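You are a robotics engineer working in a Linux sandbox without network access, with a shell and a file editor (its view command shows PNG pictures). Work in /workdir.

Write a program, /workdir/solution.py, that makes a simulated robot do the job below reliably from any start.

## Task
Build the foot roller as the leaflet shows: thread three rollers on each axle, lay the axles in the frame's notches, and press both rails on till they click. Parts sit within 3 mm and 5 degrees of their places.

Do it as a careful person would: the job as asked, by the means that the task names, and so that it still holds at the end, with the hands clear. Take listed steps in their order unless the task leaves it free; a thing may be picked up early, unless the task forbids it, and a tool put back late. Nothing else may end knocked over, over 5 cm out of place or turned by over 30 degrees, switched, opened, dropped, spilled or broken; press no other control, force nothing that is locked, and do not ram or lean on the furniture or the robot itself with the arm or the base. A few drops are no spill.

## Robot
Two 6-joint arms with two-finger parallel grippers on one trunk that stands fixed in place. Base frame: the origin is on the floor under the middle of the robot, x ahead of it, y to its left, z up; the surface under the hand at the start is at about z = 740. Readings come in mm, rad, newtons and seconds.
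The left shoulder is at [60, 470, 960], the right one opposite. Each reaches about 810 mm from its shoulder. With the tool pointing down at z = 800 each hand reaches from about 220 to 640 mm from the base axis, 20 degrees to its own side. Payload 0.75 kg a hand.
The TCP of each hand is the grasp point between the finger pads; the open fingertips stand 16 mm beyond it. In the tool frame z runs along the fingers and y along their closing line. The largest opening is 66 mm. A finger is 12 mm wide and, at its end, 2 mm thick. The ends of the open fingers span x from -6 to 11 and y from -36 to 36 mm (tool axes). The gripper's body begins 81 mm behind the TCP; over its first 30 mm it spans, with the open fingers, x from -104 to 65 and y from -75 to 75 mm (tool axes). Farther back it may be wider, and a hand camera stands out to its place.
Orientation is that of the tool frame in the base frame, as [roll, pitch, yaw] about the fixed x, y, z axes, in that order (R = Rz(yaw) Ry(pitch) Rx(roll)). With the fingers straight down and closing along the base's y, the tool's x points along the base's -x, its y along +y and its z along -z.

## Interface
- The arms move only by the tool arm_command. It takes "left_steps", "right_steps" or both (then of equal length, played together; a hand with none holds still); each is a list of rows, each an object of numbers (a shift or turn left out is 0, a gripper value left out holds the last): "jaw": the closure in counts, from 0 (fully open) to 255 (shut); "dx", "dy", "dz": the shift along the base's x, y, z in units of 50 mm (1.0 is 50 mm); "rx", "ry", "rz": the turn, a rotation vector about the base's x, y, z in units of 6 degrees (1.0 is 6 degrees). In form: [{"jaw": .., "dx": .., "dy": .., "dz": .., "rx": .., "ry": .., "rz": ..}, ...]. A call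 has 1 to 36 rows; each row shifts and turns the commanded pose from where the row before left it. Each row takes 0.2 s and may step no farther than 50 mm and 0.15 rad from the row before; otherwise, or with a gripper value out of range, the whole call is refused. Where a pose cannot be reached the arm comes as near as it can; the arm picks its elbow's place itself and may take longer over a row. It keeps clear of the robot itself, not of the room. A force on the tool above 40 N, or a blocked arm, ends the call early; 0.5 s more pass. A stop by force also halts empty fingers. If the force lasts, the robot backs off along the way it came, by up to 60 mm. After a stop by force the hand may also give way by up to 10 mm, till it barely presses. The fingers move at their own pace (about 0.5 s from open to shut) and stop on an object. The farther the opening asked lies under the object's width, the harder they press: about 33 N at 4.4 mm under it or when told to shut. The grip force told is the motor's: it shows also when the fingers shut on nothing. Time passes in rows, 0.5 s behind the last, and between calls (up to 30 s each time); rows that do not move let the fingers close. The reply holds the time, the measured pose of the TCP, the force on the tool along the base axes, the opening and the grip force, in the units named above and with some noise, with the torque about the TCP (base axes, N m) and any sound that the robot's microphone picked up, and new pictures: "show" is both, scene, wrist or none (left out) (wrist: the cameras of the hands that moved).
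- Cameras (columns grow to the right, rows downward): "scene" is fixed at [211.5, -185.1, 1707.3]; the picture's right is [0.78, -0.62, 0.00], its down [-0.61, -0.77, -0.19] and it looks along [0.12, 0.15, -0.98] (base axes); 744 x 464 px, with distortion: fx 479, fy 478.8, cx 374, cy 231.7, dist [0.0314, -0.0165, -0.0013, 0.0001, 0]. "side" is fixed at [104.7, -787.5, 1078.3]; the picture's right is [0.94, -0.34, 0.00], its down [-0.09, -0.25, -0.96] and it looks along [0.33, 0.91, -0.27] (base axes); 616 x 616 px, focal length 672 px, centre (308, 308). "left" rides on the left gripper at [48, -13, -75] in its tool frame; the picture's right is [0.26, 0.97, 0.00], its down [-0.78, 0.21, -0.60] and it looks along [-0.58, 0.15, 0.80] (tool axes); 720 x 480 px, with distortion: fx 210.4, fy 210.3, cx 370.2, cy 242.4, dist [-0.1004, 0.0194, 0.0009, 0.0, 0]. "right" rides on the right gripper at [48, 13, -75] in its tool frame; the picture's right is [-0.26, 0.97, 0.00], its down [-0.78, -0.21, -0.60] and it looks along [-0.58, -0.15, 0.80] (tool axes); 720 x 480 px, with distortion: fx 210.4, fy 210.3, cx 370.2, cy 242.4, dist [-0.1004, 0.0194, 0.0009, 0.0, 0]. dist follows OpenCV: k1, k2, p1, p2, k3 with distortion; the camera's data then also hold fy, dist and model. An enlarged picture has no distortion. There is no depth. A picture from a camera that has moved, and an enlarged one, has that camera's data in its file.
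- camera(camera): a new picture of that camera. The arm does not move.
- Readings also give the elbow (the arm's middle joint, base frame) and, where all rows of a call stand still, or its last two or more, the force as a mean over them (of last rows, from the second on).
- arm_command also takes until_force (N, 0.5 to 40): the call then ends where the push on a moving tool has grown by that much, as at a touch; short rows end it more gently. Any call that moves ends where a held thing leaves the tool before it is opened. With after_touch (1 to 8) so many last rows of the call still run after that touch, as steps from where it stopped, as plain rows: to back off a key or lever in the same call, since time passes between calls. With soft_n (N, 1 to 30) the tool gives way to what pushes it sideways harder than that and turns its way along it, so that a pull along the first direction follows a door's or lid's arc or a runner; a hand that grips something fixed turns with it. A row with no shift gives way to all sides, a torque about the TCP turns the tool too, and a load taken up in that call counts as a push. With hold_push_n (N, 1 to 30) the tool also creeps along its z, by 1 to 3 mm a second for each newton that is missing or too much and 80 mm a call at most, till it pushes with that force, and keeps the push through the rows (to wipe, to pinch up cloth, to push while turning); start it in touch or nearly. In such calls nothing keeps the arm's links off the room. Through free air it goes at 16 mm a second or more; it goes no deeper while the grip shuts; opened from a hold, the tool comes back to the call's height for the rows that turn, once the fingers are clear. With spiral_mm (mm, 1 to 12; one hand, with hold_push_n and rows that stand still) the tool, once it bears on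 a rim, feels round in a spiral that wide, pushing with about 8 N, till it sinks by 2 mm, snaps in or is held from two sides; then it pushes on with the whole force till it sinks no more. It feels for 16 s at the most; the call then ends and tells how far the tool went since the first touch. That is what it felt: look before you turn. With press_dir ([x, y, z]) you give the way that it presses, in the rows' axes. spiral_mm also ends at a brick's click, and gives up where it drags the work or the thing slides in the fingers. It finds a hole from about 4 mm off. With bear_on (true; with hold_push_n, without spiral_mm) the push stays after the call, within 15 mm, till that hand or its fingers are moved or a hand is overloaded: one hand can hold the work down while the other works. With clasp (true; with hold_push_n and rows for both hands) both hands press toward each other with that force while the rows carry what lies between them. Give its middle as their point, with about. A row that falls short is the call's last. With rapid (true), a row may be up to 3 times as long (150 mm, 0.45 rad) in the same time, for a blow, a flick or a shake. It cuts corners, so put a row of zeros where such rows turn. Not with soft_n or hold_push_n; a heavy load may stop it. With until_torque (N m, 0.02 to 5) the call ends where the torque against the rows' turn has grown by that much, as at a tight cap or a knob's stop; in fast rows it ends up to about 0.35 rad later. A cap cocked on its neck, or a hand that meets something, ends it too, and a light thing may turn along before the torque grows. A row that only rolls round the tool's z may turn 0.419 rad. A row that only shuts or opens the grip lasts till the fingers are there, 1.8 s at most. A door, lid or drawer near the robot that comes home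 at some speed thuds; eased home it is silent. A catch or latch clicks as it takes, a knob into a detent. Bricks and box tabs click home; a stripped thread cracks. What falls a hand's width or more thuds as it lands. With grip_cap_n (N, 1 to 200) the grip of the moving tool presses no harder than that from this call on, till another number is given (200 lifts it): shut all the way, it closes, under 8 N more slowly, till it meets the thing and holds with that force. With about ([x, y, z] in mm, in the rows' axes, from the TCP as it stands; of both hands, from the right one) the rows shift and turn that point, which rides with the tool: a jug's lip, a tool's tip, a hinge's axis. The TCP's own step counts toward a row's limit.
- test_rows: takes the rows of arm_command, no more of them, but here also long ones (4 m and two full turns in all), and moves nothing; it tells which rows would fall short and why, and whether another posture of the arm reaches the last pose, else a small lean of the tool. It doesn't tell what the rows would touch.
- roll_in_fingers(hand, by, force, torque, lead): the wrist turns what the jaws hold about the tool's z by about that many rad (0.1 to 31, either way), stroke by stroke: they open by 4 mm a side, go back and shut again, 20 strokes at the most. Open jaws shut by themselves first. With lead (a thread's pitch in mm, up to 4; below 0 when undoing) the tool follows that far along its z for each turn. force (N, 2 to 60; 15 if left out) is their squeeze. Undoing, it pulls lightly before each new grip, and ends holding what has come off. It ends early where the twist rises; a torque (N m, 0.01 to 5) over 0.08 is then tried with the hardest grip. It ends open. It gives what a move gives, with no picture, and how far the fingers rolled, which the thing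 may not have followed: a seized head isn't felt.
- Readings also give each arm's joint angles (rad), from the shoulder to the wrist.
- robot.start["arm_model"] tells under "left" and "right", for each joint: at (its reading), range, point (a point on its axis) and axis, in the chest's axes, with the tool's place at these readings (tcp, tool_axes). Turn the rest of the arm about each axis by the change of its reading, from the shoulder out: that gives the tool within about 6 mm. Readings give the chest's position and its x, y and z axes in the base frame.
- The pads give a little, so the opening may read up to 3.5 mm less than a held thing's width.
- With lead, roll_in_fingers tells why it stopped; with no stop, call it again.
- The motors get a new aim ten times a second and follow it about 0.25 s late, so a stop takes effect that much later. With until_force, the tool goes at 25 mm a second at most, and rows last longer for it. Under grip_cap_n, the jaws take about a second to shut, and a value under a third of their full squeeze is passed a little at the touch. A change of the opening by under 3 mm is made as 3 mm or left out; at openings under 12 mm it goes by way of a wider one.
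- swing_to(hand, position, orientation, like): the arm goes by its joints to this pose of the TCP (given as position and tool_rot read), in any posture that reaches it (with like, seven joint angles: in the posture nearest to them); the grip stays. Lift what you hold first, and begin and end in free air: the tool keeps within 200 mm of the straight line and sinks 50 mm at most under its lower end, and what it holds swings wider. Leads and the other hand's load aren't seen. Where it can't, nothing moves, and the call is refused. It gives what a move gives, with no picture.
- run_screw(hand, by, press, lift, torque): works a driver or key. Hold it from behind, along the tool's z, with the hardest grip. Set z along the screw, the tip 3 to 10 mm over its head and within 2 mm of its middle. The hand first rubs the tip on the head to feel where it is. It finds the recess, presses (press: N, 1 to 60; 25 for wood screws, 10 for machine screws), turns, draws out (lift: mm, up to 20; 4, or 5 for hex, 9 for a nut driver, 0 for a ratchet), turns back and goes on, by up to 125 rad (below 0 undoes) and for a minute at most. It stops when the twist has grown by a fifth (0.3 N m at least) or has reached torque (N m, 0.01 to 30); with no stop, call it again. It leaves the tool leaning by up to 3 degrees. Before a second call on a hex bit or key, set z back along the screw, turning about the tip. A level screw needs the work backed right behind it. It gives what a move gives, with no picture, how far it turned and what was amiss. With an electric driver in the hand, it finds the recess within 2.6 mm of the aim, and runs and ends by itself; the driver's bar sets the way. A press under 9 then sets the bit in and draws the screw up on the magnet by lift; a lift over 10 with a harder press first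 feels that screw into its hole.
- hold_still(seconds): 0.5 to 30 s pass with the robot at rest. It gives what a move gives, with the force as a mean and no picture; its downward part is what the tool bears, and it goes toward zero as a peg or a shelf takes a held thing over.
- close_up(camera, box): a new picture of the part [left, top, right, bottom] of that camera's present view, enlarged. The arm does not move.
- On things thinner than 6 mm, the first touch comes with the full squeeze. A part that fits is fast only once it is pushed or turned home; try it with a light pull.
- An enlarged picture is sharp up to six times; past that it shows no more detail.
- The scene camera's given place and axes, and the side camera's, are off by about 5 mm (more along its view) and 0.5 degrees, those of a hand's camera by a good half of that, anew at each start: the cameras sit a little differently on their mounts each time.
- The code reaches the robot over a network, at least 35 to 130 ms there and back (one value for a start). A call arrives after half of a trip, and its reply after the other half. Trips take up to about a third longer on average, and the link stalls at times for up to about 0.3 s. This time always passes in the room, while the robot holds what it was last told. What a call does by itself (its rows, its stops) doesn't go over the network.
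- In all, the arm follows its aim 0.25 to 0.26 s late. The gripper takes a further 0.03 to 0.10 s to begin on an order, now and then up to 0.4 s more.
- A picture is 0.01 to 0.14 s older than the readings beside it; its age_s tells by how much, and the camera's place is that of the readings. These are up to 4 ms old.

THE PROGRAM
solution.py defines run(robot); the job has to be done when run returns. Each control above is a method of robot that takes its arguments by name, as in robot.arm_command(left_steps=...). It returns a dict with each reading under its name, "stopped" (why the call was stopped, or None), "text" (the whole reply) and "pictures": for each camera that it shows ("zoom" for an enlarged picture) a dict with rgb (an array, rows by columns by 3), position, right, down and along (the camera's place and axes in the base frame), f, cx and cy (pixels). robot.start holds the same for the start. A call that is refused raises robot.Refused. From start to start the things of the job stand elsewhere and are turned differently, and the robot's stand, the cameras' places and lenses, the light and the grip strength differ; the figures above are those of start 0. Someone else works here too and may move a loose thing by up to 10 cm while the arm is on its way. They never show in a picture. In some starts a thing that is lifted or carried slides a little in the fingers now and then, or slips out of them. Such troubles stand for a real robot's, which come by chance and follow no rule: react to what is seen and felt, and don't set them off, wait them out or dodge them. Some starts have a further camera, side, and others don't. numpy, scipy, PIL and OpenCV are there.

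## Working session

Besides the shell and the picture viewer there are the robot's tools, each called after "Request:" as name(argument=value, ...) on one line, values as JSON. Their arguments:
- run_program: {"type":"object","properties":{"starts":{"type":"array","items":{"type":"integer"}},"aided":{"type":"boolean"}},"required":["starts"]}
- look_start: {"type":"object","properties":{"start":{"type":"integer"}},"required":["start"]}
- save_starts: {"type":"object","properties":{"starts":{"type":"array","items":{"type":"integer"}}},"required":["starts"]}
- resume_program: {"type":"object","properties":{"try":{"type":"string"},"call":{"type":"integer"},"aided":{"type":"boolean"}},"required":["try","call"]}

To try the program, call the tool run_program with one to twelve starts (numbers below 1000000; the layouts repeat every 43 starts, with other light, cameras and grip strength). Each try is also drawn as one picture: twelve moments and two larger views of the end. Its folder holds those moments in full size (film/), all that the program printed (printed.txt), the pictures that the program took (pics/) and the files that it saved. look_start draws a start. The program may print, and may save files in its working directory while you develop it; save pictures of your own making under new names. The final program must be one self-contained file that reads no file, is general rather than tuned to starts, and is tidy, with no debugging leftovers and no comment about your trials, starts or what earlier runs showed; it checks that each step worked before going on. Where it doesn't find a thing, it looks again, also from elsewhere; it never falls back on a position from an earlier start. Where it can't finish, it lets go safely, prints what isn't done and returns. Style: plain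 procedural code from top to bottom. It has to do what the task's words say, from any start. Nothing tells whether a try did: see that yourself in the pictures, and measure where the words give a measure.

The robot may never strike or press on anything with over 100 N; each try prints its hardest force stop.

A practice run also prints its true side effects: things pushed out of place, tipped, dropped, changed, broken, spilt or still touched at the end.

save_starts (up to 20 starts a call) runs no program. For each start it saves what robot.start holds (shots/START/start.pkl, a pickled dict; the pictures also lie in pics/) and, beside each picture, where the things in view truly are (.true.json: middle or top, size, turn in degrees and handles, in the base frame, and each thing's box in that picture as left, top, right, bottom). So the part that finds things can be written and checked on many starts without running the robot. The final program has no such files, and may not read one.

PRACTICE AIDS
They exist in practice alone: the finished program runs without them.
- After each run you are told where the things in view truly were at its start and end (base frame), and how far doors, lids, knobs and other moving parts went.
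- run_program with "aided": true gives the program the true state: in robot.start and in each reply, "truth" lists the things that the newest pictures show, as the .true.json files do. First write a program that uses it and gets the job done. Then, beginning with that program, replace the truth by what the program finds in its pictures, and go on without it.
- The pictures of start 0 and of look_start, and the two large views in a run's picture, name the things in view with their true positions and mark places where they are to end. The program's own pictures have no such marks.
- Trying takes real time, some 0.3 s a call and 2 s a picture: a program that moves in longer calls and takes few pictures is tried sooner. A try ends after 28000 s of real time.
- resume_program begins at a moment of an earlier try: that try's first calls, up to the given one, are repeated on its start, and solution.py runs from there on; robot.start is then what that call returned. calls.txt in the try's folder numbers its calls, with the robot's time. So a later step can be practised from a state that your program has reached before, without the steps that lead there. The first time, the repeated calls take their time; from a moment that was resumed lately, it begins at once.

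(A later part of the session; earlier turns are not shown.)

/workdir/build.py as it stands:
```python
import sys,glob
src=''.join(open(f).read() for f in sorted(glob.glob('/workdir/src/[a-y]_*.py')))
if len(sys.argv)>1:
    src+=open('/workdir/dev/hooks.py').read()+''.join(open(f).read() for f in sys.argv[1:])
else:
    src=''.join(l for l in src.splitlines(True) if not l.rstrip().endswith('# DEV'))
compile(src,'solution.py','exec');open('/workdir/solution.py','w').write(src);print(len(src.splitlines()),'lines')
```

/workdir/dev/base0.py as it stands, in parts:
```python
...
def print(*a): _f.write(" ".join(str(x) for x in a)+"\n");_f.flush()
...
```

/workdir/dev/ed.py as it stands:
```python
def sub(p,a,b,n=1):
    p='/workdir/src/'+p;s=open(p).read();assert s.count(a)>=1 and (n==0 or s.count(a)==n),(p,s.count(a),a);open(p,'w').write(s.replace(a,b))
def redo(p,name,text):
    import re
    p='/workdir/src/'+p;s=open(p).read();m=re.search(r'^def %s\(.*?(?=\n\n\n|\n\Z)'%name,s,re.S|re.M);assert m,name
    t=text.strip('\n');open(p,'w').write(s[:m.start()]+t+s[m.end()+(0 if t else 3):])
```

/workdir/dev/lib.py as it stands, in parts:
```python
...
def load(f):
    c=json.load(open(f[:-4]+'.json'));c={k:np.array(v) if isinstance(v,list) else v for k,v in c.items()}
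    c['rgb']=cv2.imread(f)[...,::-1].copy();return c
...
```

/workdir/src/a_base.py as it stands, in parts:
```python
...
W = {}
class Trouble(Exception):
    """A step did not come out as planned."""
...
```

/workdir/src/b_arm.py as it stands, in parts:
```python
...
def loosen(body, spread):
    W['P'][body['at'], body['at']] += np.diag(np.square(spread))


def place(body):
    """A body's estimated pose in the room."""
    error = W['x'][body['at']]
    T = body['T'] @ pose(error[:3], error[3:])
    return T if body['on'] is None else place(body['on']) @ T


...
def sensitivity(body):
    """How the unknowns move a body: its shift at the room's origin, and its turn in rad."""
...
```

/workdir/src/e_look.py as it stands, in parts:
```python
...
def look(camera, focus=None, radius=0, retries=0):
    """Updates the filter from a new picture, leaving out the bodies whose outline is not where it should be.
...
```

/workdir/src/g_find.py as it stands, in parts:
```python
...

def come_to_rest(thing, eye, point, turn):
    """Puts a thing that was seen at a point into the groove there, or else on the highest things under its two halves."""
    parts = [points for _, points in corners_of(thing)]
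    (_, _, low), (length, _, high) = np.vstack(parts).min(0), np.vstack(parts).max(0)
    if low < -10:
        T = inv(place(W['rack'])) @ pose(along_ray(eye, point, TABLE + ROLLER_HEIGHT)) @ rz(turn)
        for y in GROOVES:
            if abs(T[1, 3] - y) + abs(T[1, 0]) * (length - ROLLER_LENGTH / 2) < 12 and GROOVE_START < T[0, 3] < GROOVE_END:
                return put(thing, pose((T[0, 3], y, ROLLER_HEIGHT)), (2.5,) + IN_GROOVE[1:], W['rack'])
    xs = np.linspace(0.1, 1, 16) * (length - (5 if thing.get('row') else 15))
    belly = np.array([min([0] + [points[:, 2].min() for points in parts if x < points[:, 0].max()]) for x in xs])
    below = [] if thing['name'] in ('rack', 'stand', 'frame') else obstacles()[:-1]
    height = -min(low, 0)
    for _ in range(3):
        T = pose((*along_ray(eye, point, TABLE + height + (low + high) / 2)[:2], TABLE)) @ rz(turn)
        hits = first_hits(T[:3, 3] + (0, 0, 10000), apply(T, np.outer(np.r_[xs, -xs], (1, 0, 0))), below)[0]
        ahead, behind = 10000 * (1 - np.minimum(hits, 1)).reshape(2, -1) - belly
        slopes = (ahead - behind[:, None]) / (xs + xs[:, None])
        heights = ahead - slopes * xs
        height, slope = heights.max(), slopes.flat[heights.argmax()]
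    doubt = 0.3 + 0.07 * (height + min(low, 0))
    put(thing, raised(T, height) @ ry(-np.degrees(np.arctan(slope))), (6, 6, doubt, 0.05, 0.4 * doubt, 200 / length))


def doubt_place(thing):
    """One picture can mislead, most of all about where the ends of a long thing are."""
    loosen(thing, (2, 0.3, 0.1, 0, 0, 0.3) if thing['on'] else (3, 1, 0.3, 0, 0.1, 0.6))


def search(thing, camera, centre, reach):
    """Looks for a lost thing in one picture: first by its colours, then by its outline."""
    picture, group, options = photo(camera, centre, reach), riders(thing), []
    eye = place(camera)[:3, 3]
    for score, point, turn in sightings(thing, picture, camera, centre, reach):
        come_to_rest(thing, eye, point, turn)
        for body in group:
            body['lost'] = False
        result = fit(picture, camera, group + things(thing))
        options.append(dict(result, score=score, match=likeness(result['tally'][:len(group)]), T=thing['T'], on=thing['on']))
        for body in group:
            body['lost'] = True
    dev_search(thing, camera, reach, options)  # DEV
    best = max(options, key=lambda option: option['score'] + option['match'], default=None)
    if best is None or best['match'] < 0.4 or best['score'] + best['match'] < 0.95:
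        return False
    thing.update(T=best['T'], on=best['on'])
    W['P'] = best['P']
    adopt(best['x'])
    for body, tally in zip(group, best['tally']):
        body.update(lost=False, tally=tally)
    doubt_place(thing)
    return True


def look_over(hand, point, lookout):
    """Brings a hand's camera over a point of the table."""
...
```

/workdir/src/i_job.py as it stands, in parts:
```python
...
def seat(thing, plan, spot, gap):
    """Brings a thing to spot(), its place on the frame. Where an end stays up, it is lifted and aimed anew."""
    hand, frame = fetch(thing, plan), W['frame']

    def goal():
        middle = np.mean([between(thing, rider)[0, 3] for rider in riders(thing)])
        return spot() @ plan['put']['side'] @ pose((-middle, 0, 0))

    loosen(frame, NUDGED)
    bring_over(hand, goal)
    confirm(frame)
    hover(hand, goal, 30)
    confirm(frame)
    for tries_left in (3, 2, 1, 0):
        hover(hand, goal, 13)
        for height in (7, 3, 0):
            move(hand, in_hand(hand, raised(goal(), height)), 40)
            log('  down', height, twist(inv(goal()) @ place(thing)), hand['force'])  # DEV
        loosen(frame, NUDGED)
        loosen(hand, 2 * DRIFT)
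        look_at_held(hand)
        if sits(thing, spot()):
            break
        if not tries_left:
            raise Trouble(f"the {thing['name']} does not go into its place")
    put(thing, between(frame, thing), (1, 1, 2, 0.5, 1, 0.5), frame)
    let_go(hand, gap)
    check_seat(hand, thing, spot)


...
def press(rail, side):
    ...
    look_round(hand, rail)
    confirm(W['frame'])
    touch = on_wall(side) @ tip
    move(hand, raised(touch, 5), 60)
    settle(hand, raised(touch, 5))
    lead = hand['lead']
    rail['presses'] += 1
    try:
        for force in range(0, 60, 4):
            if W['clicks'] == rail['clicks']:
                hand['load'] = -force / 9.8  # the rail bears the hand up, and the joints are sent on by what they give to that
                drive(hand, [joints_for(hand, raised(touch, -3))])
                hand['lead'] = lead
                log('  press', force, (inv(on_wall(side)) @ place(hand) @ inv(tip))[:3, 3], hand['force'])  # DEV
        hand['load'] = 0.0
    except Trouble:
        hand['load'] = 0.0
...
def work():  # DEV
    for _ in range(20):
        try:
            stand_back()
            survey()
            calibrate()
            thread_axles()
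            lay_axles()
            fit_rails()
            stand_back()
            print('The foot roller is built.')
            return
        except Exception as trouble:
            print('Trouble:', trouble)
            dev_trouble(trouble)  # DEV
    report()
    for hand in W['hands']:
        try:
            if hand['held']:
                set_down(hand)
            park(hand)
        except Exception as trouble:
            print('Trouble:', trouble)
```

```bash
cd /workdir && d=runs/029_start10; awk '$1>=626 && $1<=745' $d/out.txt | grep -v look | cut -c1-150 | head -60; awk '$1>=280 && $1<=310' $d/out.txt | grep -v look | cut -c1-180
```

```text
627 TRUE rail [442.0, -116.0, 792.0] 90.0 0 est-true [-0.7 3.1 0.5] hd -89.6 pitch -0.0
627 TRUE frame [521.0, -116.0, 766.0] -90.0 0 est-true [-0.7 3.1 0.3] hd -89.7 pitch -0.0
627 CKPT rail cpu 67
627 PLAN rail cost 7.1 take right[ 438. -206. 761. 37. 0. 12.] off 85 put right[ 600. -245. 805. -90. -0. 12.] off 85
636 grasp right rail miss [-0.4 -0.3 0.4] gap 15.5
639 post [340.8 7.6 908.6 -22.2 0. -38. ] 3.8
643 TRUE rail [602.0, -115.0, 842.0] -89.0 2 est-true [-0.3 3.2 -0.7] hd -89.6 pitch 1.9
648 TRUE rail [600.0, -115.0, 823.0] -89.0 1 est-true [-1. 2.9 -0.4] hd -89.6 pitch 0.1
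652 TROUBLE something is in the way of the right hand | settle < hover < seat < fit_rails
652 CKPT trouble cpu 69
654 CKPT rail cpu 69
654 CKPT rail cpu 69
654 PLAN rail cost 4.6 take right[ 264. -407. 941. -3. 0. 12.] off 85 put right[ 600. -244. 805. -90. -0. 12.] off 85
655 post [340.6 7.7 908.6 -22.2 0. -38. ] 3.8
659 TRUE rail [598.0, -119.0, 841.0] -89.0 0 est-true [-0. 3.6 -0.3] hd -88.3 pitch -0.5
664 TRUE rail [600.0, -116.0, 822.0] -90.0 1 est-true [-0.8 3.1 -1.2] hd -89.7 pitch -0.0
664 over 30 [ 0.5 0. -0.4 0.3 0. 0. ]
669 TRUE rail [600.0, -115.0, 806.0] -90.0 0 est-true [-0.7 2.9 -1. ] hd -89.8 pitch 0.0
669 over 13 [-0.4 0.1 0.8 -0.2 -0. -0. ]
670 down 7 [-1.2 -0. 7. -0.1 0.3 -0.3] [17.3 6.7 7.6]
671 down 3 [-1.7 1.3 7.2 0.6 0.2 0.2] [-21.2 -9.6 4.2]
672 down 0 [-1.8 1.5 7.3 0.6 0.4 0.1] [-16.9 -5.2 10.4]
675 TRUE rail [600.0, -115.0, 814.0] -90.0 10 est-true [ -0.7 2.1 -21.3] hd -89.5 pitch 0.1
675 sits [[-74.7 -0.3 1.4] [ 75.3 0.6 1.6]]
680 TRUE rail [600.0, -113.0, 799.0] -89.0 0 est-true [ 0.2 2.5 -0.8] hd -89.7 pitch 0.2
680 TRUE frame [521.0, -116.0, 766.0] -90.0 0 est-true [-0.9 3.2 0.3] hd -89.7 pitch 0.0
680 sits [[-76.8 1. 6.7] [ 73.2 1.1 7.3]]
680 TROUBLE the rail does not sit in its place | check_seat < seat < fit_rails
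680 CKPT trouble cpu 72
684 search rail scene 480 0.68/0.41@[ 601. -112. 784. -86.]
684 CKPT rail cpu 73
684 CKPT rail cpu 73
684 PLAN rail cost 6.3 take right[ 602. -265. 802. -89. 0. 36.] off 27 put right[ 600. -265. 802. -90. -0. 36.] off 27
697 grasp right rail miss [ 0.2 -0.6 -0.7] gap 15.1
699 post [340.7 7.7 908.6 -22.2 0. -38. ] 3.8
703 TRUE rail [598.0, -115.0, 846.0] -90.0 1 est-true [-0.7 3.1 -1.1] hd -89.7 pitch -0.2
707 TRUE rail [601.0, -115.0, 822.0] -90.0 1 est-true [ 0.2 3.2 -0.6] hd -90.0 pitch -0.1
708 over 30 [ 0.4 -0.5 -0.1 -0.1 -0.1 -0.1]
713 TRUE rail [600.0, -115.0, 805.0] -90.0 1 est-true [ 0.1 2.5 -0.5] hd -89.8 pitch -0.1
718 over 13 [ 0.5 -0.3 -4.4 -0.6 -0.1 -0.1]
719 down 7 [-1.3 0.9 8.8 0.3 0.1 -0.1] [20.2 6.7 -7.2]
720 down 3 [ 0.2 0.4 2.2 0.1 0. -0.1] [-16.9 -6.8 3.9]
721 down 0 [-0.3 0.6 2.1 0.1 0. 0. ] [-23.4 -8.7 3. ]
724 TRUE rail [600.0, -115.0, 794.0] -90.0 1 est-true [ 0.6 2.9 -0.6] hd -89.7 pitch 0.0
724 sits [[-75.3 1.2 2.2] [ 74.7 1.4 2.2]]
729 TRUE rail [600.0, -115.0, 793.0] -90.0 0 est-true [-0.1 2.8 -0.5] hd -89.9 pitch 0.1
729 TRUE frame [521.0, -116.0, 766.0] -90.0 0 est-true [-0.9 3.3 0.3] hd -89.8 pitch 0.0
729 sits [[-75.2 0.8 1.2] [ 74.8 0.6 1.5]]
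736 press 0 [-0.3 0.9 3. ] [-14.8 -10.2 8.4]
737 HEARD snap
737 press 4 [0.2 0.2 1.7] [-15.4 -10.9 9.9]
740 TRUE rail [600.0, -115.0, 792.0] -90.0 0 est-true [-0.1 3.1 -1.1] hd -89.6 pitch 0.0
740 TRUE frame [521.0, -116.0, 766.0] -90.0 0 est-true [-0.7 3.4 0.3] hd -89.5 pitch 0.0
742 END cpu 77
283 grasp right axle miss [-0.3 0.4 0.4] gap 6.7
284 STOP stopped in row 5 (right hand): the held thing left the tool; the commanded pose is now the measured one
285 TROUBLE the axle slipped out of the fingers | command < drive < move < fetch < skewer < thread_axles
285 CKPT trouble cpu 32
288 search axle scene 165 0.68/0.82@[ 468. -317. 764. -2.] 0.54/0.49@[ 350. -273. 758. 38.]
288 CKPT thread cpu 34
288 PLAN axle cost 6.2 take right[ 543. -317. 771. -0. 0. 12.] off 28 put left[ 293. 108. 776. -180. -0. 12.] off -28 give right[430. -55. 870. 20. 25. 12.] off 28 left[ 230. 55. 8
295 grasp right axle miss [0.4 0. 0.5] gap 6.7
300 TRUE axle [331.0, -4.0, 862.0] -71.0 90 est-true [-1.8 3.4 -2.3] hd 18.8 pitch 0.5
310 grasp left axle miss [0.1 0.6 0.3] gap 6.6
```

```bash
cd /workdir && cat > /tmp/e.py <<'E'
exec(open('/workdir/dev/ed.py').read())
sub('g_find.py','''def doubt_place(thing):''','''def share_errors(thing, camera):
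    """A thing that was placed by one picture is off by as much as that camera is."""
    T, S = place(thing), sensitivity(camera)
    shift, ray = S[:3] + np.cross(S[3:].T, T[:3, 3]).T, T[:3, 3] - place(camera)[:3, 3]
    link = np.eye(len(W['x']))
    link[thing['at']][:3] += T[:3, :3].T @ (shift - np.outer(ray / ray[2], shift[2]))
    W['P'] = link @ W['P'] @ link.T


def doubt_place(thing):''')
sub('g_find.py','''        come_to_rest(thing, eye, point, turn)
''','''        come_to_rest(thing, eye, point, turn)
        if thing['on'] is None:
            share_errors(thing, camera)
''')
sub('i_job.py',"for force in range(0, 60, 4):","for force in range(0, 120, 5):")
sub('i_job.py','''            raise Trouble(f"the {thing['name']} does not go into its place")
''','''            raise Trouble(f"the {thing['name']} does not go into its place")
        loosen(thing, (6, 0, 0, 0, 0, 0))
''')
sub('i_job.py',"for _ in range(20):","for _ in range(30):")
E
python3 /tmp/e.py; python3 build.py dev/none.py; cat dev/sv.py; for d in runs/029*; do grep -m17 TRUE $d/out.txt | awk '{printf "%s ",substr($3,1,3)} {match($0,/est-true \[[^]]*\]/); printf "%s ",substr($0,RSTART+9,RLENGTH-9)}'; echo; done
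```

```text
1700 lines
exec(open('dev/lib.py').read())
def dev_after(*a): pass
def dev_search(thing,camera,reach,options):
    if VERB: print('   ',thing['name'],reach,' '.join('%.2f/%.2f'%(o['score'],o['match']) for o in options))
    if options: LAST[id(thing)]=max((o['score']+o['match'],o['score'],o['match']) for o in options)
LAST={}
class Fake:
    def __init__(s,n,pic=None,zooms=()):
        s.start=fake(n).start; s.pic=pic or s.start['pictures']['scene']
    def camera(s,camera): return dict(pictures={'scene':s.pic})
    def close_up(s,camera,box):
        p=s.pic;H,Wd=p['rgb'].shape[:2];k=Wd/(box[2]-box[0]);f=p['f']*k;cx=(p['cx']-box[0])*k;cy=(p['cy']-box[1])*k
        u,v=np.meshgrid(np.arange(Wd)+.5,np.arange(H)+.5);m=project(p,np.dstack([(u-cx)/f,(v-cy)/f,u*0+1])).astype(np.float32)
        return dict(pictures={'zoom':dict(rgb=cv2.remap(p['rgb'],m,None,cv2.INTER_CUBIC),f=f,cx=cx,cy=cy)})
def find(thing):
    last = place(thing)[:3, 3]
    areas = [(last, 165)] * (thing['name'] in ('axle', *ROLLERS)) + [WORK_AREA]
    return any(search(thing, W['scene'], *area) for area in areas)
def find_lost():
    for t in W['bodies']:
        if t['lost'] and not t.get('tried'): t['tried']=1; find(t)
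NAME={'frame': 'roller frame', 'rail': 'keeper rail', 'axle': 'roller axle', 'ribbed': 'ribbed roller', 'knobbly': 'knobbly roller', 'smooth': 'smooth roller'}
def report(n):
    T=truth(n);sm=[t for t in T if t['name']=='smooth roller'][0]['centre'];out=[]
    T+=[dict(name='rack',centre=[sm[0]-78,sm[1]-70,740],yaw=0),dict(name='stand',centre=[sm[0]-88,sm[1]-495,740],yaw=0)]
    off=None
    for b in W['bodies']:
        if b['name'] not in NAME and b['name'] not in('rack','stand'): continue
        if b['lost']: out.append(b['name'][:4]+':LOST');continue
        P=place(b);t=min((t for t in T if t['name']==NAME.get(b['name'],b['name'])),key=lambda t:np.linalg.norm(t['centre']-P[:3,3]))
        e=(P[:3,3]-t['centre'])[:2]
        if off is None: off=e
        dy=wrapped(heading(P)-t['yaw']-(90 if b['name'] in('axle',*ROLLERS) else 0),180)
        out.append('%s:%.0f%s(%.0f/%.0f)'%(b['name'][:4],np.linalg.norm(e-off),'@%.0f'%dy if abs(dy)>2.5 else '',*(100*np.array(LAST[id(b)][1:]))))
    print(n,' '.join(out))
if __name__=='__main__':
    VERB='-v' in sys.argv
    for a in [a for a in sys.argv[1:] if a!='-v']:
        if ':' in a:
            n,f=a.split(':');r=Fake(int(n),load(f))
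        else: n=a;r=Fake(int(n))
        set_up(r)
        if ':' in a:
            for h in W['hands']: h['q']=joints_for(h,pose(h['shoulder']+(215,60*h['sense'],-10))@DOWN)
            set_arms()
        t=time.time();survey();report(int(n));print('%.1fs'%(time.time()-t))
fra [-1.2 3.4 0.4] rai [-1.5 2.4 0.4] rai [-0.9 3. 0.3] kno [-1.5 3. 0. ] kno [-1.5 3. -0.1] smo [-1.5 3. -0.3] kno [-1.3 3. -0.1] kno [-1.3 3.2 -0.3] rib [-2.4 2.9 0. ] rib [-1.6 3. -0.1] rib [-1.9 3.2 0.1] rib [ 0. 3.1 -0.2] axl [-0.7 2.4 0. ] axl [-0.8 3.1 0.8] axl [-0.7 3.8 0.6] rib [-0.1 3.1 -0.3] kno [-5.1 3. -0.1] 
fra [-2.7 -0.2 0.3] rai [-2.5 0.1 0.2] rai [-1.7 0.3 0.3] kno [-2.6 -0.2 0.5] kno [-2.3 -0.3 -0. ] smo [-2.3 -0.6 0.3] kno [-2.4 -0.2 0. ] kno [-2.1 -0.2 -0.5] rib [-0.8 -0.1 -0.4] rib [-1.4 -0.3 -0. ] rib [-1.2 -0.3 -0.5] rib [ 3.1 -0.4 0.5] axl [-4.3 0.1 0.7] axl [-2.7 -0.4 -0.3] axl [-4.5 1. 1.2] rib [ 1.9 -0.3 0.3] kno [-4.9 -0.3 -0. ] 
fra [ -3.7 -10.5 0.1] rai [-3. -8.7 0.3] rai [-2.9 -9.4 0.2] kno [ -2.3 -11.5 0.1] kno [ -1.3 -10.5 -0.2] smo [ -0.9 -11.7 0.1] kno [ -2. -10.5 -0.2] kno [-1.1 -9.6 -0.4] rib [ 2.9 -10.7 -0.1] rib [ 0.2 -9.8 -0.5] rib [-0.5 -9.4 -0.4] rib [ 1.3 -11.3 0.2] axl [ -6.8 -10.8 0.8] axl [-5.5 -9.7 0.6] axl [ -4.3 -10.3 0.6] rib [ 0.8 -11.2 0. ] kno [ -4.1 -10.4 -0.1] 
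fra [-1.5 6.5 0.4] rai [-1.2 6.9 -0.1] rai [-1. 7.5 0.3] kno [-0.7 7.2 0.1] kno [-0.9 7.1 0.1] smo [-0.4 7.3 0.5] kno [-1.1 7.1 0.6] kno [-0.6 7.2 -0.3] rib [ 0.8 7.4 -0.3] rib [8.8 7.3 0.2] rib [ 0.7 7.5 -0.3] rib [3.1 7.1 0.6] axl [-1.4 7.1 0.3] axl [-2.1 7.3 1. ] axl [-2.7 7.3 0.6] rib [2.4 7. 0.5] kno [-3.3 7.1 0.2] 
fra [-1.7 12.2 0.3] rai [-1.5 11.3 0.1] rai [-1.5 17.8 0.4] kno [-2.9 12.1 0.8] kno [-3. 11.7 0.2] smo [-3.3 12.1 0.7] kno [-2.7 11.9 0.2] kno [-2.8 11.5 -0.3] rib [-2.1 12. 0.2] rib [-2.4 11.6 -0.4] rib [-1. 11.6 -0.2] rib [-0.9 12.1 0.8] axl [-0.4 11.5 -0.6] axl [-1.1 12. 0.3] axl [-0.6 11.7 0.3] rib [-1.5 12. 0.7] kno [-5. 11.7 0.2] 
fra [-1.2 1. 0.3] rai [-1.2 1.5 0.1] rai [-0.4 2.4 0.1] kno [-0.4 0.1 0.3] kno [0.4 0.8 0.4] smo [ 0.7 -0.1 0.2] kno [0.3 0.5 0.3] kno [-0.3 0.5 0.4] rib [1.9 0.5 0.3] rib [0.9 0.9 0.3] rib [-1.3 1.2 0.5] rib [5.1 0.1 0.3] axl [-3.8 1.5 -0. ] axl [-2. 1.6 0.2] axl [-3.3 2.5 0.2] rib [4.8 0. 0.2] kno [-2.8 0.5 0.3] 
```

```bash
cd /workdir && cat > /tmp/e.py <<'E'
exec(open('/workdir/dev/ed.py').read())
sub('g_find.py','''        body.update(lost=False, tally=tally)
    doubt_place(thing)
''','''        body.update(lost=False, tally=tally)
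    if reach > 200:
        doubt_place(thing, 2)
        look(camera, place(thing)[:3, 3], 150)
    doubt_place(thing)
''')
redo('g_find.py','doubt_place','''
def doubt_place(thing, times=1):
    """One picture can mislead, most of all about where the ends of a long thing are."""
    loosen(thing, times * np.array((2, 0.3, 0.1, 0, 0, 0.3) if thing['on'] else (3, 1, 0.3, 0, 0.1, 0.6)))
''')
E
python3 /tmp/e.py; python3 build.py dev/none.py; python3 dev/sv.py 5 23 3 12 | cut -c1-330
```

```text
1703 lines
5 rack:0(64/93) fram:2(61/96) stan:2(74/85) rail:6(55/69) rail:LOST knob:0(95/87) knob:0(95/89) smoo:0(95/80) knob:0(94/87) knob:0(94/91) ribb:5(74/80) ribb:4(88/50) ribb:7(74/50) ribb:98@5(44/56) axle:1(62/69) axle:1(62/67) axle:2(66/57)
10.9s
23 rack:0(67/92) fram:LOST stan:7(77/79) rail:3(73/88) rail:2(56/66) knob:2(90/69) knob:1(95/60) smoo:3(93/53) knob:1(95/70) knob:1(94/47) ribb:2(82/62) ribb:4(88/50) ribb:13(64/67) ribb:4(84/44) axle:9(73/67) axle:8(69/61) axle:9(60/58)
8.9s
3 rack:0(68/93) fram:3(84/96) stan:6(72/88) rail:5(68/79) rail:7(66/68) knob:0(95/89) knob:1(95/86) smoo:2(85/81) knob:1(95/89) knob:1(95/89) ribb:4(86/57) ribb:1(87/43) ribb:5(76/50) ribb:8(57/62) axle:5(73/72) axle:7(73/65) axle:6(72/67)
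9.3s
12 rack:0(69/96) fram:1(48/92) stan:0(68/83) rail:1(78/87) rail:2(51/80) knob:1(92/66) knob:1(92/61) smoo:0(95/68) knob:1(91/59) knob:1(94/49) ribb:3(86/50) ribb:2(83/50) ribb:6(78/50) ribb:14(70/67) axle:38(65/60) axle:40(53/55) axle:437@85(63/50)
10.8s
```

```bash
cd /workdir && ls runs/029_start5/pics | head -6; A=""; for s in 5 19 3 9 23 10; do A="$A $s:$(ls runs/029_start$s/pics/*_scene.png | sed -n 2p)"; done; python3 dev/sv.py $A | cut -c1-330 | grep -v "s$"; du -sh runs; df -h /workdir | tail -1
```

```text
000_left.json
000_left.png
000_right.json
000_right.png
000_scene.json
000_scene.png
5 rack:0(70/96) fram:2(76/97) stan:2(75/81) rail:1(78/92) rail:0(80/84) knob:0(95/91) knob:0(94/89) smoo:1(95/74) knob:0(95/84) knob:0(94/89) ribb:6(70/83) ribb:4(90/50) ribb:2(83/82) ribb:14(71/69) axle:1(66/68) axle:6(64/60) axle:1(64/60)
19 rack:0(71/94) fram:1(63/96) stan:2(74/88) rail:1(77/92) rail:1(72/94) knob:1(94/93) knob:0(93/84) smoo:0(94/80) knob:0(93/93) knob:0(92/78) ribb:3(89/50) ribb:3(88/50) ribb:3(86/50) ribb:10(68/50) axle:5(67/59) axle:2(65/61) axle:3(65/60)
3 rack:0(69/96) fram:4(82/97) stan:6(72/86) rail:5(68/84) rail:7(66/74) knob:0(95/84) knob:1(95/89) smoo:2(94/80) knob:1(95/87) knob:1(95/91) ribb:1(88/57) ribb:4(87/43) ribb:6(74/50) ribb:8(59/73) axle:4(72/73) axle:5(72/70) axle:6(72/69)
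9 rack:0(71/96) fram:3(66/97) stan:6(74/88) rail:4(78/91) rail:4(79/67) knob:2(93/67) knob:2(93/64) smoo:1(95/70) knob:1(85/71) knob:0(92/61) ribb:0(91/82) ribb:3(90/76) ribb:4(87/50) ribb:1(85/50) axle:8(70/68) axle:7(68/61) axle:7(67/66)
23 rack:0(69/96) fram:2(73/95) stan:4(78/90) rail:2(74/88) rail:2(81/67) knob:2(95/77) knob:1(95/64) smoo:2(92/80) knob:1(94/57) knob:0(94/64) ribb:4(90/58) ribb:3(87/76) ribb:5(87/50) ribb:13(64/77) axle:7(72/62) axle:6(68/61) axle:6(67/56)
10 rack:0(68/94) fram:1(61/95) stan:2(74/90) rail:1(79/75) rail:3(79/49) knob:0(93/82) knob:0(92/84) smoo:1(94/73) knob:0(92/73) knob:1(92/87) ribb:3(90/50) ribb:2(88/50) ribb:3(87/50) ribb:1(81/50) axle:2(66/64) axle:2(70/63) axle:3(69/61)
2.5G	runs
/dev/vda        252G  4.5G   77G   6% /
```

Request:
run_program(starts=[55,65,68,75,80,84,78,58], aided=true)

```text
start 55: the program ran to its end; ended at 944 s after 709 calls; force stops 0; side effects: none; picture: runs/030_start55/film.png
truly, at the start (base frame, mm): roller frame middle [553.0, 53.0, 766.0], turned -98.0 degrees; roller axle middle [520.0, -81.0, 762.0], turned -90.0 degrees; ribbed roller middle [452.0, 375.0, 768.0], turned -90.0 degrees; knobbly roller middle [452.0, 305.0, 768.0], turned -90.0 degrees; ribbed roller middle [530.0, 375.0, 768.0], turned -90.0 degrees; roller axle middle [520.0, -121.0, 762.0], turned -90.0 degrees; knobbly roller middle [530.0, 305.0, 768.0], turned -90.0 degrees; smooth roller middle [608.0, 375.0, 768.0], turned -90.0 degrees; knobbly roller middle [530.0, 235.0, 768.0], turned -90.0 degrees; roller axle middle [520.0, -157.0, 762.0], turned -90.0 degrees; ribbed roller middle [608.0, 305.0, 768.0], turned -90.0 degrees; knobbly roller middle [608.0, 235.0, 768.0], turned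 -90.0 degrees; ribbed roller middle [452.0, 235.0, 768.0], turned -90.0 degrees; keeper rail middle [376.0, -4.0, 747.0], turned 108.0 degrees; keeper rail middle [359.0, 313.0, 747.0], turned -96.0 degrees; star knob middle [435.0, -345.0, 750.0], turned 90.0 degrees
truly, at the end (base frame, mm): roller frame middle [463.0, 91.0, 766.0], turned -97.0 degrees; roller axle middle [464.0, 90.0, 779.0], turned 83.0 degrees; ribbed roller middle [423.0, 150.0, 778.0], turned -97.0 degrees; knobbly roller middle [457.0, 36.0, 778.0], turned -97.0 degrees; ribbed roller middle [503.0, 31.0, 778.0], turned -97.0 degrees; roller axle middle [470.0, 145.0, 779.0], turned 83.0 degrees; knobbly roller middle [469.0, 145.0, 778.0], turned -97.0 degrees; smooth roller middle [463.0, 90.0, 778.0], turned -97.0 degrees; knobbly roller middle [416.0, 95.0, 778.0], turned -97.0 degrees; roller axle middle [458.0, 36.0, 779.0], turned 83.0 degrees; ribbed roller middle [515.0, 139.0, 778.0], turned -97.0 degrees; knobbly roller middle [509.0, 85.0, 778.0], turned -97.0 degrees; ribbed roller middle [411.0, 42.0, 778.0], turned -97.0 degrees; keeper rail middle [385.0, 100.0, 792.0], turned 83.0 degrees; keeper rail middle [542.0, 82.0, 792.0], turned 83.0 degrees; stack weight middle [410.0, -480.0, 746.0], turned -87.0 degrees
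Trouble: the ribbed is no longer where it was
The foot roller is built.

start 65: the program ran to its end; ended at 993 s after 720 calls; force stops 0; side effects: none; picture: runs/030_start65/film.png
truly, at the start (base frame, mm): roller frame middle [518.0, 9.0, 766.0], turned -89.0 degrees; roller axle middle [470.0, -131.0, 762.0], turned -90.0 degrees; ribbed roller middle [402.0, 325.0, 768.0], turned -90.0 degrees; knobbly roller middle [402.0, 255.0, 768.0], turned -90.0 degrees; ribbed roller middle [480.0, 325.0, 768.0], turned -90.0 degrees; roller axle middle [470.0, -171.0, 762.0], turned -90.0 degrees; knobbly roller middle [480.0, 255.0, 768.0], turned -90.0 degrees; smooth roller middle [558.0, 325.0, 768.0], turned -90.0 degrees; knobbly roller middle [480.0, 185.0, 768.0], turned -90.0 degrees; roller axle middle [470.0, -207.0, 762.0], turned -90.0 degrees; ribbed roller middle [558.0, 255.0, 768.0], turned -90.0 degrees; knobbly roller middle [558.0, 185.0, 768.0], turned -90.0 degrees; ribbed roller middle [402.0, 185.0, 768.0], turned -90.0 degrees; keeper rail middle [306.0, 175.0, 747.0], turned -72.0 degrees; keeper rail middle [341.0, -25.0, 747.0], turned -49.0 degrees; star knob middle [385.0, -395.0, 750.0], turned 90.0 degrees
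truly, at the end (base frame, mm): roller frame middle [468.0, 42.0, 766.0], turned -89.0 degrees; roller axle middle [471.0, 43.0, 779.0], turned -89.0 degrees; ribbed roller middle [422.0, 96.0, 778.0], turned -89.0 degrees; knobbly roller middle [471.0, -13.0, 778.0], turned -89.0 degrees; ribbed roller middle [517.0, -12.0, 778.0], turned -89.0 degrees; roller axle middle [469.0, 97.0, 779.0], turned 91.0 degrees; knobbly roller middle [468.0, 97.0, 778.0], turned -89.0 degrees; smooth roller middle [470.0, 43.0, 778.0], turned -89.0 degrees; knobbly roller middle [422.0, 41.0, 778.0], turned -89.0 degrees; roller axle middle [471.0, -13.0, 779.0], turned -89.0 degrees; ribbed roller middle [514.0, 98.0, 778.0], turned -89.0 degrees; knobbly roller middle [516.0, 44.0, 778.0], turned -89.0 degrees; ribbed roller middle [425.0, -14.0, 778.0], turned -89.0 degrees; keeper rail middle [547.0, 44.0, 792.0], turned -89.0 degrees; keeper rail middle [389.0, 41.0, 792.0], turned -89.0 degrees; star knob middle [385.0, -395.0, 750.0], turned 90.0 degrees
The foot roller is built.

start 68: the program ran to its end; ended at 1117 s after 850 calls; force stops 0; side effects: none; picture: runs/030_start68/film.png
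truly, at the start (base frame, mm): roller frame middle [511.0, -85.0, 766.0], turned -94.0 degrees; roller axle middle [470.0, -231.0, 762.0], turned -90.0 degrees; ribbed roller middle [402.0, 225.0, 768.0], turned -90.0 degrees; knobbly roller middle [402.0, 155.0, 768.0], turned -90.0 degrees; ribbed roller middle [480.0, 225.0, 768.0], turned -90.0 degrees; roller axle middle [470.0, -271.0, 762.0], turned -90.0 degrees; knobbly roller middle [480.0, 155.0, 768.0], turned -90.0 degrees; smooth roller middle [558.0, 225.0, 768.0], turned -90.0 degrees; knobbly roller middle [480.0, 85.0, 768.0], turned -90.0 degrees; roller axle middle [470.0, -307.0, 762.0], turned -90.0 degrees; ribbed roller middle [558.0, 155.0, 768.0], turned -90.0 degrees; knobbly roller middle [558.0, 85.0, 768.0], turned -90.0 degrees; ribbed roller middle [402.0, 85.0, 768.0], turned -90.0 degrees; keeper rail middle [605.0, -352.0, 747.0], turned -109.0 degrees; keeper rail middle [330.0, -152.0, 747.0], turned 76.0 degrees; scrap tray middle [490.0, 380.0, 755.0], turned -88.0 degrees
truly, at the end (base frame, mm): roller frame middle [476.0, -105.0, 766.0], turned -93.0 degrees; roller axle middle [476.0, -105.0, 779.0], turned -93.0 degrees; ribbed roller middle [433.0, -48.0, 778.0], turned -93.0 degrees; knobbly roller middle [473.0, -161.0, 778.0], turned 87.0 degrees; ribbed roller middle [426.0, -158.0, 778.0], turned 87.0 degrees; roller axle middle [481.0, -50.0, 779.0], turned -93.0 degrees; knobbly roller middle [479.0, -50.0, 778.0], turned -93.0 degrees; smooth roller middle [476.0, -105.0, 778.0], turned -93.0 degrees; knobbly roller middle [430.0, -103.0, 778.0], turned -93.0 degrees; roller axle middle [472.0, -161.0, 779.0], turned 87.0 degrees; ribbed roller middle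 [525.0, -53.0, 778.0], turned -93.0 degrees; knobbly roller middle [522.0, -108.0, 778.0], turned -93.0 degrees; ribbed roller middle [520.0, -164.0, 778.0], turned 87.0 degrees; keeper rail middle [555.0, -110.0, 792.0], turned -93.0 degrees; keeper rail middle [397.0, -101.0, 792.0], turned 87.0 degrees; star knob middle [385.0, -495.0, 750.0], turned 90.0 degrees
Trouble: the knobbly slipped out of the fingers
Trouble: the axle slipped out of the fingers
Trouble: the axle slipped out of the fingers
Trouble: something is in the way of the left hand
Trouble: the rail is no longer where it was
The foot roller is built.

start 75: the program ran to its end; ended at 927 s after 708 calls; force stops 0; side effects: none; picture: runs/030_start75/film.png
truly, at the start (base frame, mm): roller frame middle [534.0, 19.0, 766.0], turned -177.0 degrees; roller axle middle [520.0, -131.0, 762.0], turned -90.0 degrees; ribbed roller middle [452.0, 325.0, 768.0], turned -90.0 degrees; knobbly roller middle [452.0, 255.0, 768.0], turned -90.0 degrees; ribbed roller middle [530.0, 325.0, 768.0], turned -90.0 degrees; roller axle middle [520.0, -171.0, 762.0], turned -90.0 degrees; knobbly roller middle [530.0, 255.0, 768.0], turned -90.0 degrees; smooth roller middle [608.0, 325.0, 768.0], turned -90.0 degrees; knobbly roller middle [530.0, 185.0, 768.0], turned -90.0 degrees; roller axle middle [520.0, -207.0, 762.0], turned -90.0 degrees; ribbed roller middle [608.0, 255.0, 768.0], turned -90.0 degrees; knobbly roller middle [608.0, 185.0, 768.0], turned -90.0 degrees; ribbed roller middle [452.0, 185.0, 768.0], turned -90.0 degrees; keeper rail middle [373.0, -117.0, 747.0], turned -86.0 degrees; keeper rail middle [327.0, -25.0, 747.0], turned 91.0 degrees; star knob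 middle [435.0, -395.0, 750.0], turned 90.0 degrees
truly, at the end (base frame, mm): roller frame middle [503.0, 54.0, 766.0], turned -177.0 degrees; roller axle middle [503.0, 52.0, 779.0], turned 3.0 degrees; ribbed roller middle [446.0, 96.0, 778.0], turned -177.0 degrees; knobbly roller middle [557.0, 58.0, 778.0], turned -177.0 degrees; ribbed roller middle [560.0, 12.0, 778.0], turned -177.0 degrees; roller axle middle [448.0, 49.0, 779.0], turned -177.0 degrees; knobbly roller middle [448.0, 50.0, 778.0], turned -177.0 degrees; smooth roller middle [503.0, 52.0, 778.0], turned -177.0 degrees; knobbly roller middle [500.0, 99.0, 778.0], turned -177.0 degrees; roller axle middle [557.0, 58.0, 779.0], turned -177.0 degrees; ribbed roller middle [451.0, 4.0, 778.0], turned -177.0 degrees; knobbly roller middle [506.0, 6.0, 778.0], turned -177.0 degrees; ribbed roller middle [555.0, 104.0, 778.0], turned -177.0 degrees; keeper rail middle [507.0, -25.0, 792.0], turned -177.0 degrees; keeper rail middle [498.0, 133.0, 792.0], turned -177.0 degrees; star knob middle [435.0, -395.0, 750.0], turned 90.0 degrees
Trouble: the axle missed a bore
The foot roller is built.

start 80: the program ran to its end; ended at 1006 s after 751 calls; force stops 0; side effects: none; picture: runs/030_start80/film.png
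truly, at the start (base frame, mm): roller frame middle [565.0, -96.0, 766.0], turned 0.0 degrees; roller axle middle [520.0, -281.0, 762.0], turned -90.0 degrees; ribbed roller middle [452.0, 175.0, 768.0], turned -90.0 degrees; knobbly roller middle [452.0, 105.0, 768.0], turned -90.0 degrees; ribbed roller middle [530.0, 175.0, 768.0], turned -90.0 degrees; roller axle middle [520.0, -321.0, 762.0], turned -90.0 degrees; knobbly roller middle [530.0, 105.0, 768.0], turned -90.0 degrees; smooth roller middle [608.0, 175.0, 768.0], turned -90.0 degrees; knobbly roller middle [530.0, 35.0, 768.0], turned -90.0 degrees; roller axle middle [520.0, -357.0, 762.0], turned -90.0 degrees; ribbed roller middle [608.0, 105.0, 768.0], turned -90.0 degrees; knobbly roller middle [608.0, 35.0, 768.0], turned -90.0 degrees; ribbed roller middle [452.0, 35.0, 768.0], turned -90.0 degrees; keeper rail middle [360.0, 103.0, 747.0], turned 106.0 degrees; keeper rail middle [402.0, -125.0, 747.0], turned -101.0 degrees; scrap tray middle [540.0, 330.0, 755.0], turned -88.0 degrees
truly, at the end (base frame, mm): roller frame middle [497.0, -150.0, 766.0], turned -2.0 degrees; roller axle middle [497.0, -148.0, 779.0], turned -2.0 degrees; ribbed roller middle [444.0, -103.0, 778.0], turned 178.0 degrees; knobbly roller middle [552.0, -150.0, 778.0], turned 178.0 degrees; ribbed roller middle [551.0, -198.0, 778.0], turned 178.0 degrees; roller axle middle [443.0, -149.0, 779.0], turned -2.0 degrees; knobbly roller middle [443.0, -149.0, 778.0], turned 178.0 degrees; smooth roller middle [497.0, -149.0, 778.0], turned -2.0 degrees; knobbly roller middle [498.0, -103.0, 778.0], turned -2.0 degrees; roller axle middle [552.0, -154.0, 779.0], turned -2.0 degrees; ribbed roller middle [442.0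, -195.0, 778.0], turned 178.0 degrees; knobbly roller middle [495.0, -195.0, 778.0], turned -2.0 degrees; ribbed roller middle [553.0, -104.0, 778.0], turned 178.0 degrees; keeper rail middle [500.0, -71.0, 792.0], turned -2.0 degrees; keeper rail middle [495.0, -229.0, 792.0], turned 178.0 degrees; star knob middle [435.0, -545.0, 750.0], turned 90.0 degrees
The foot roller is built.

start 84: the program ran to its end; ended at 924 s after 738 calls; force stops 0; side effects: none; picture: runs/030_start84/film.png
truly, at the start (base frame, mm): roller frame middle [504.0, -44.0, 766.0], turned -177.0 degrees; roller axle middle [470.0, -181.0, 762.0], turned -90.0 degrees; ribbed roller middle [402.0, 275.0, 768.0], turned -90.0 degrees; knobbly roller middle [402.0, 205.0, 768.0], turned -90.0 degrees; ribbed roller middle [480.0, 275.0, 768.0], turned -90.0 degrees; roller axle middle [470.0, -220.0, 762.0], turned -90.0 degrees; knobbly roller middle [480.0, 205.0, 768.0], turned -90.0 degrees; smooth roller middle [558.0, 275.0, 768.0], turned -90.0 degrees; knobbly roller middle [480.0, 135.0, 768.0], turned -90.0 degrees; roller axle middle [470.0, -257.0, 762.0], turned -90.0 degrees; ribbed roller middle [558.0, 205.0, 768.0], turned -90.0 degrees; knobbly roller middle [558.0, 135.0, 768.0], turned -90.0 degrees; ribbed roller middle [402.0, 135.0, 768.0], turned -90.0 degrees; keeper rail middle [326.0, 81.0, 747.0], turned -90.0 degrees; keeper rail middle [375.0, -54.0, 747.0], turned -90.0 degrees; star knob middle [385.0, -445.0, 750.0], turned 90.0 degrees
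truly, at the end (base frame, mm): roller frame middle [504.0, -44.0, 766.0], turned -177.0 degrees; roller axle middle [504.0, -43.0, 779.0], turned 3.0 degrees; ribbed roller middle [447.0, -2.0, 778.0], turned -177.0 degrees; knobbly roller middle [559.0, -40.0, 778.0], turned -177.0 degrees; ribbed roller middle [562.0, -86.0, 778.0], turned -177.0 degrees; roller axle middle [450.0, -49.0, 779.0], turned 3.0 degrees; knobbly roller middle [450.0, -48.0, 778.0], turned -177.0 degrees; smooth roller middle [504.0, -44.0, 778.0], turned -177.0 degrees; knobbly roller middle [502.0, 2.0, 778.0], turned -177.0 degrees; roller axle middle [559.0, -40.0, 779.0], turned -177.0 degrees; ribbed roller middle [452.0, -94.0, 778.0], turned -177.0 degrees; knobbly roller middle [507.0, -90.0, 778.0], turned -177.0 degrees; ribbed roller middle [557.0, 7.0, 778.0], turned -177.0 degrees; keeper rail middle [509.0, -123.0, 792.0], turned -177.0 degrees; keeper rail middle [500.0, 35.0, 792.0], turned 3.0 degrees; star knob middle [385.0, -445.0, 750.0], turned 90.0 degrees
Trouble: the axle slipped out of the fingers
Trouble: the axle slipped out of the fingers
The foot roller is built.

start 78: the program ran to its end; ended at 931 s after 702 calls; force stops 0; side effects: none; picture: runs/030_start78/film.png
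truly, at the start (base frame, mm): roller frame middle [509.0, -36.0, 766.0], turned -90.0 degrees; roller axle middle [470.0, -181.0, 762.0], turned -90.0 degrees; ribbed roller middle [402.0, 275.0, 768.0], turned -90.0 degrees; knobbly roller middle [402.0, 205.0, 768.0], turned -90.0 degrees; ribbed roller middle [480.0, 275.0, 768.0], turned -90.0 degrees; roller axle middle [470.0, -220.0, 762.0], turned -90.0 degrees; knobbly roller middle [480.0, 205.0, 768.0], turned -90.0 degrees; smooth roller middle [558.0, 275.0, 768.0], turned -90.0 degrees; knobbly roller middle [480.0, 135.0, 768.0], turned -90.0 degrees; roller axle middle [470.0, -257.0, 762.0], turned -90.0 degrees; ribbed roller middle [558.0, 205.0, 768.0], turned -90.0 degrees; knobbly roller middle [558.0, 135.0, 768.0], turned -90.0 degrees; ribbed roller middle [402.0, 135.0, 768.0], turned -90.0 degrees; keeper rail middle [315.0, 32.0, 747.0], turned -100.0 degrees; keeper rail middle [527.0, -293.0, 747.0], turned -160.0 degrees; cover plate middle [520.0, 630.0, 802.0], turned -90.0 degrees
truly, at the end (base frame, mm): roller frame middle [402.0, -40.0, 766.0], turned -96.0 degrees; roller axle middle [402.0, -40.0, 779.0], turned 83.0 degrees; ribbed roller middle [349.0, -88.0, 778.0], turned -96.0 degrees; knobbly roller middle [408.0, 15.0, 778.0], turned -96.0 degrees; ribbed roller middle [454.0, 10.0, 778.0], turned -96.0 degrees; roller axle middle [396.0, -94.0, 779.0], turned -96.0 degrees; knobbly roller middle [395.0, -94.0, 778.0], turned -96.0 degrees; smooth roller middle [402.0, -40.0, 778.0], turned -97.0 degrees; knobbly roller middle [356.0, -35.0, 778.0], turned -97.0 degrees; roller axle middle [409.0, 15.0, 779.0], turned 84.0 degrees; ribbed roller middle [441.0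, -99.0, 778.0], turned -96.0 degrees; knobbly roller middle [448.0, -45.0, 778.0], turned -96.0 degrees; ribbed roller middle [362.0, 20.0, 778.0], turned -96.0 degrees; keeper rail middle [323.0, -31.0, 792.0], turned -96.0 degrees; keeper rail middle [480.0, -49.0, 792.0], turned -96.0 degrees; star knob middle [385.0, -445.0, 750.0], turned 90.0 degrees
Trouble: the frame is no longer where it was
The foot roller is built.

start 58: the program ran to its end; ended at 1045 s after 766 calls; force stops 0; side effects: none; picture: runs/030_start58/film.png
truly, at the start (base frame, mm): roller frame middle [560.0, -85.0, 766.0], turned -102.0 degrees; roller axle middle [520.0, -231.0, 762.0], turned -90.0 degrees; ribbed roller middle [452.0, 225.0, 768.0], turned -90.0 degrees; knobbly roller middle [452.0, 155.0, 768.0], turned -90.0 degrees; ribbed roller middle [530.0, 225.0, 768.0], turned -90.0 degrees; roller axle middle [520.0, -271.0, 762.0], turned -90.0 degrees; knobbly roller middle [530.0, 155.0, 768.0], turned -90.0 degrees; smooth roller middle [608.0, 225.0, 768.0], turned -90.0 degrees; knobbly roller middle [530.0, 85.0, 768.0], turned -90.0 degrees; roller axle middle [520.0, -307.0, 762.0], turned -90.0 degrees; ribbed roller middle [608.0, 155.0, 768.0], turned -90.0 degrees; knobbly roller middle [608.0, 85.0, 768.0], turned -90.0 degrees; ribbed roller middle [452.0, 85.0, 768.0], turned -90.0 degrees; keeper rail middle [329.0, -141.0, 747.0], turned 99.0 degrees; keeper rail middle [403.0, -120.0, 747.0], turned -95.0 degrees; pulley wheel middle [540.0, 765.0, 749.0], turned 90.0 degrees
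truly, at the end (base frame, mm): roller frame middle [505.0, -88.0, 766.0], turned -105.0 degrees; roller axle middle [505.0, -88.0, 779.0], turned 75.0 degrees; ribbed roller middle [476.0, -23.0, 778.0], turned -106.0 degrees; knobbly roller middle [489.0, -141.0, 778.0], turned 75.0 degrees; ribbed roller middle [444.0, -128.0, 778.0], turned 75.0 degrees; roller axle middle [521.0, -35.0, 779.0], turned -106.0 degrees; knobbly roller middle [520.0, -35.0, 778.0], turned -106.0 degrees; smooth roller middle [504.0, -88.0, 778.0], turned 75.0 degrees; knobbly roller middle [549.0, -101.0, 778.0], turned 75.0 degrees; roller axle middle [491.0, -141.0, 779.0], turned 75.0 degrees; ribbed roller middle [564.0, -47.0, 778.0], turned -106.0 degrees; knobbly roller middle [459.0, -76.0, 778.0], turned 74.0 degrees; ribbed roller middle [533.0, -153.0, 778.0], turned 74.0 degrees; keeper rail middle [581.0, -109.0, 792.0], turned -105.0 degrees; keeper rail middle [428.0, -67.0, 792.0], turned 74.0 degrees; star knob middle [435.0, -495.0, 750.0], turned 90.0 degrees
Trouble: the knobbly slipped out of the fingers
The foot roller is built.
```

```bash
cd /workdir && ls runs/030_start65 | grep -v -E "^look|^ck_" ; cat runs/030_start65/printed.txt | head -5 | cut -c1-300; python3 -c "
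import json
d=json.load(open('shots/0/pics/000_scene.true.json'));print(d.keys());print(d['things'][0]);print({k:v for k,v in d.items() if k!='things'})
for t in d['things'][:16]: print(t['name'],t.get('size'),{k:v for k,v in t.items() if k not in('name','size','centre','yaw','tilt','box')})
" | cut -c1-400
```

```text
calls.txt
drives.pkl
film
film.png
out.txt
pics
printed.txt
solution.py
The foot roller is built.
dict_keys(['time_s', 'things'])
{'name': 'roller frame', 'centre': [440.0, -75.0, 766.0], 'size': [200.0, 174.0, 52.0], 'yaw': -93.0, 'tilt': 0, 'foot_top_z': [740.0, 792.0], 'box': [367, 138, 496, 236]}
{'time_s': 0.0}
roller frame [200.0, 174.0, 52.0] {'foot_top_z': [740.0, 792.0]}
roller axle [8.0, 8.0, 160.0] {'foot_top_z': [757.0, 767.0]}
ribbed roller [40.0, 38.0, 46.0] {'foot_top_z': [749.0, 787.0]}
knobbly roller [40.0, 38.0, 46.0] {'foot_top_z': [749.0, 787.0]}
ribbed roller [40.0, 38.0, 46.0] {'foot_top_z': [749.0, 787.0]}
roller axle [8.0, 8.0, 160.0] {'foot_top_z': [757.0, 767.0]}
knobbly roller [40.0, 38.0, 46.0] {'foot_top_z': [749.0, 787.0]}
smooth roller [40.0, 38.0, 46.0] {'foot_top_z': [749.0, 787.0]}
knobbly roller [40.0, 38.0, 46.0] {'foot_top_z': [749.0, 787.0]}
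roller axle [8.0, 8.0, 160.0] {'foot_top_z': [757.0, 767.0]}
ribbed roller [40.0, 38.0, 46.0] {'foot_top_z': [749.0, 787.0]}
knobbly roller [40.0, 38.0, 46.0] {'foot_top_z': [749.0, 787.0]}
ribbed roller [40.0, 38.0, 46.0] {'foot_top_z': [749.0, 787.0]}
keeper rail [200.0, 16.0, 14.0] {'foot_top_z': [740.0, 754.0]}
keeper rail [200.0, 16.0, 14.0] {'foot_top_z': [740.0, 754.0]}
scrap tray [100.0, 130.0, 30.0] {'foot_top_z': [740.0, 770.0]}
```

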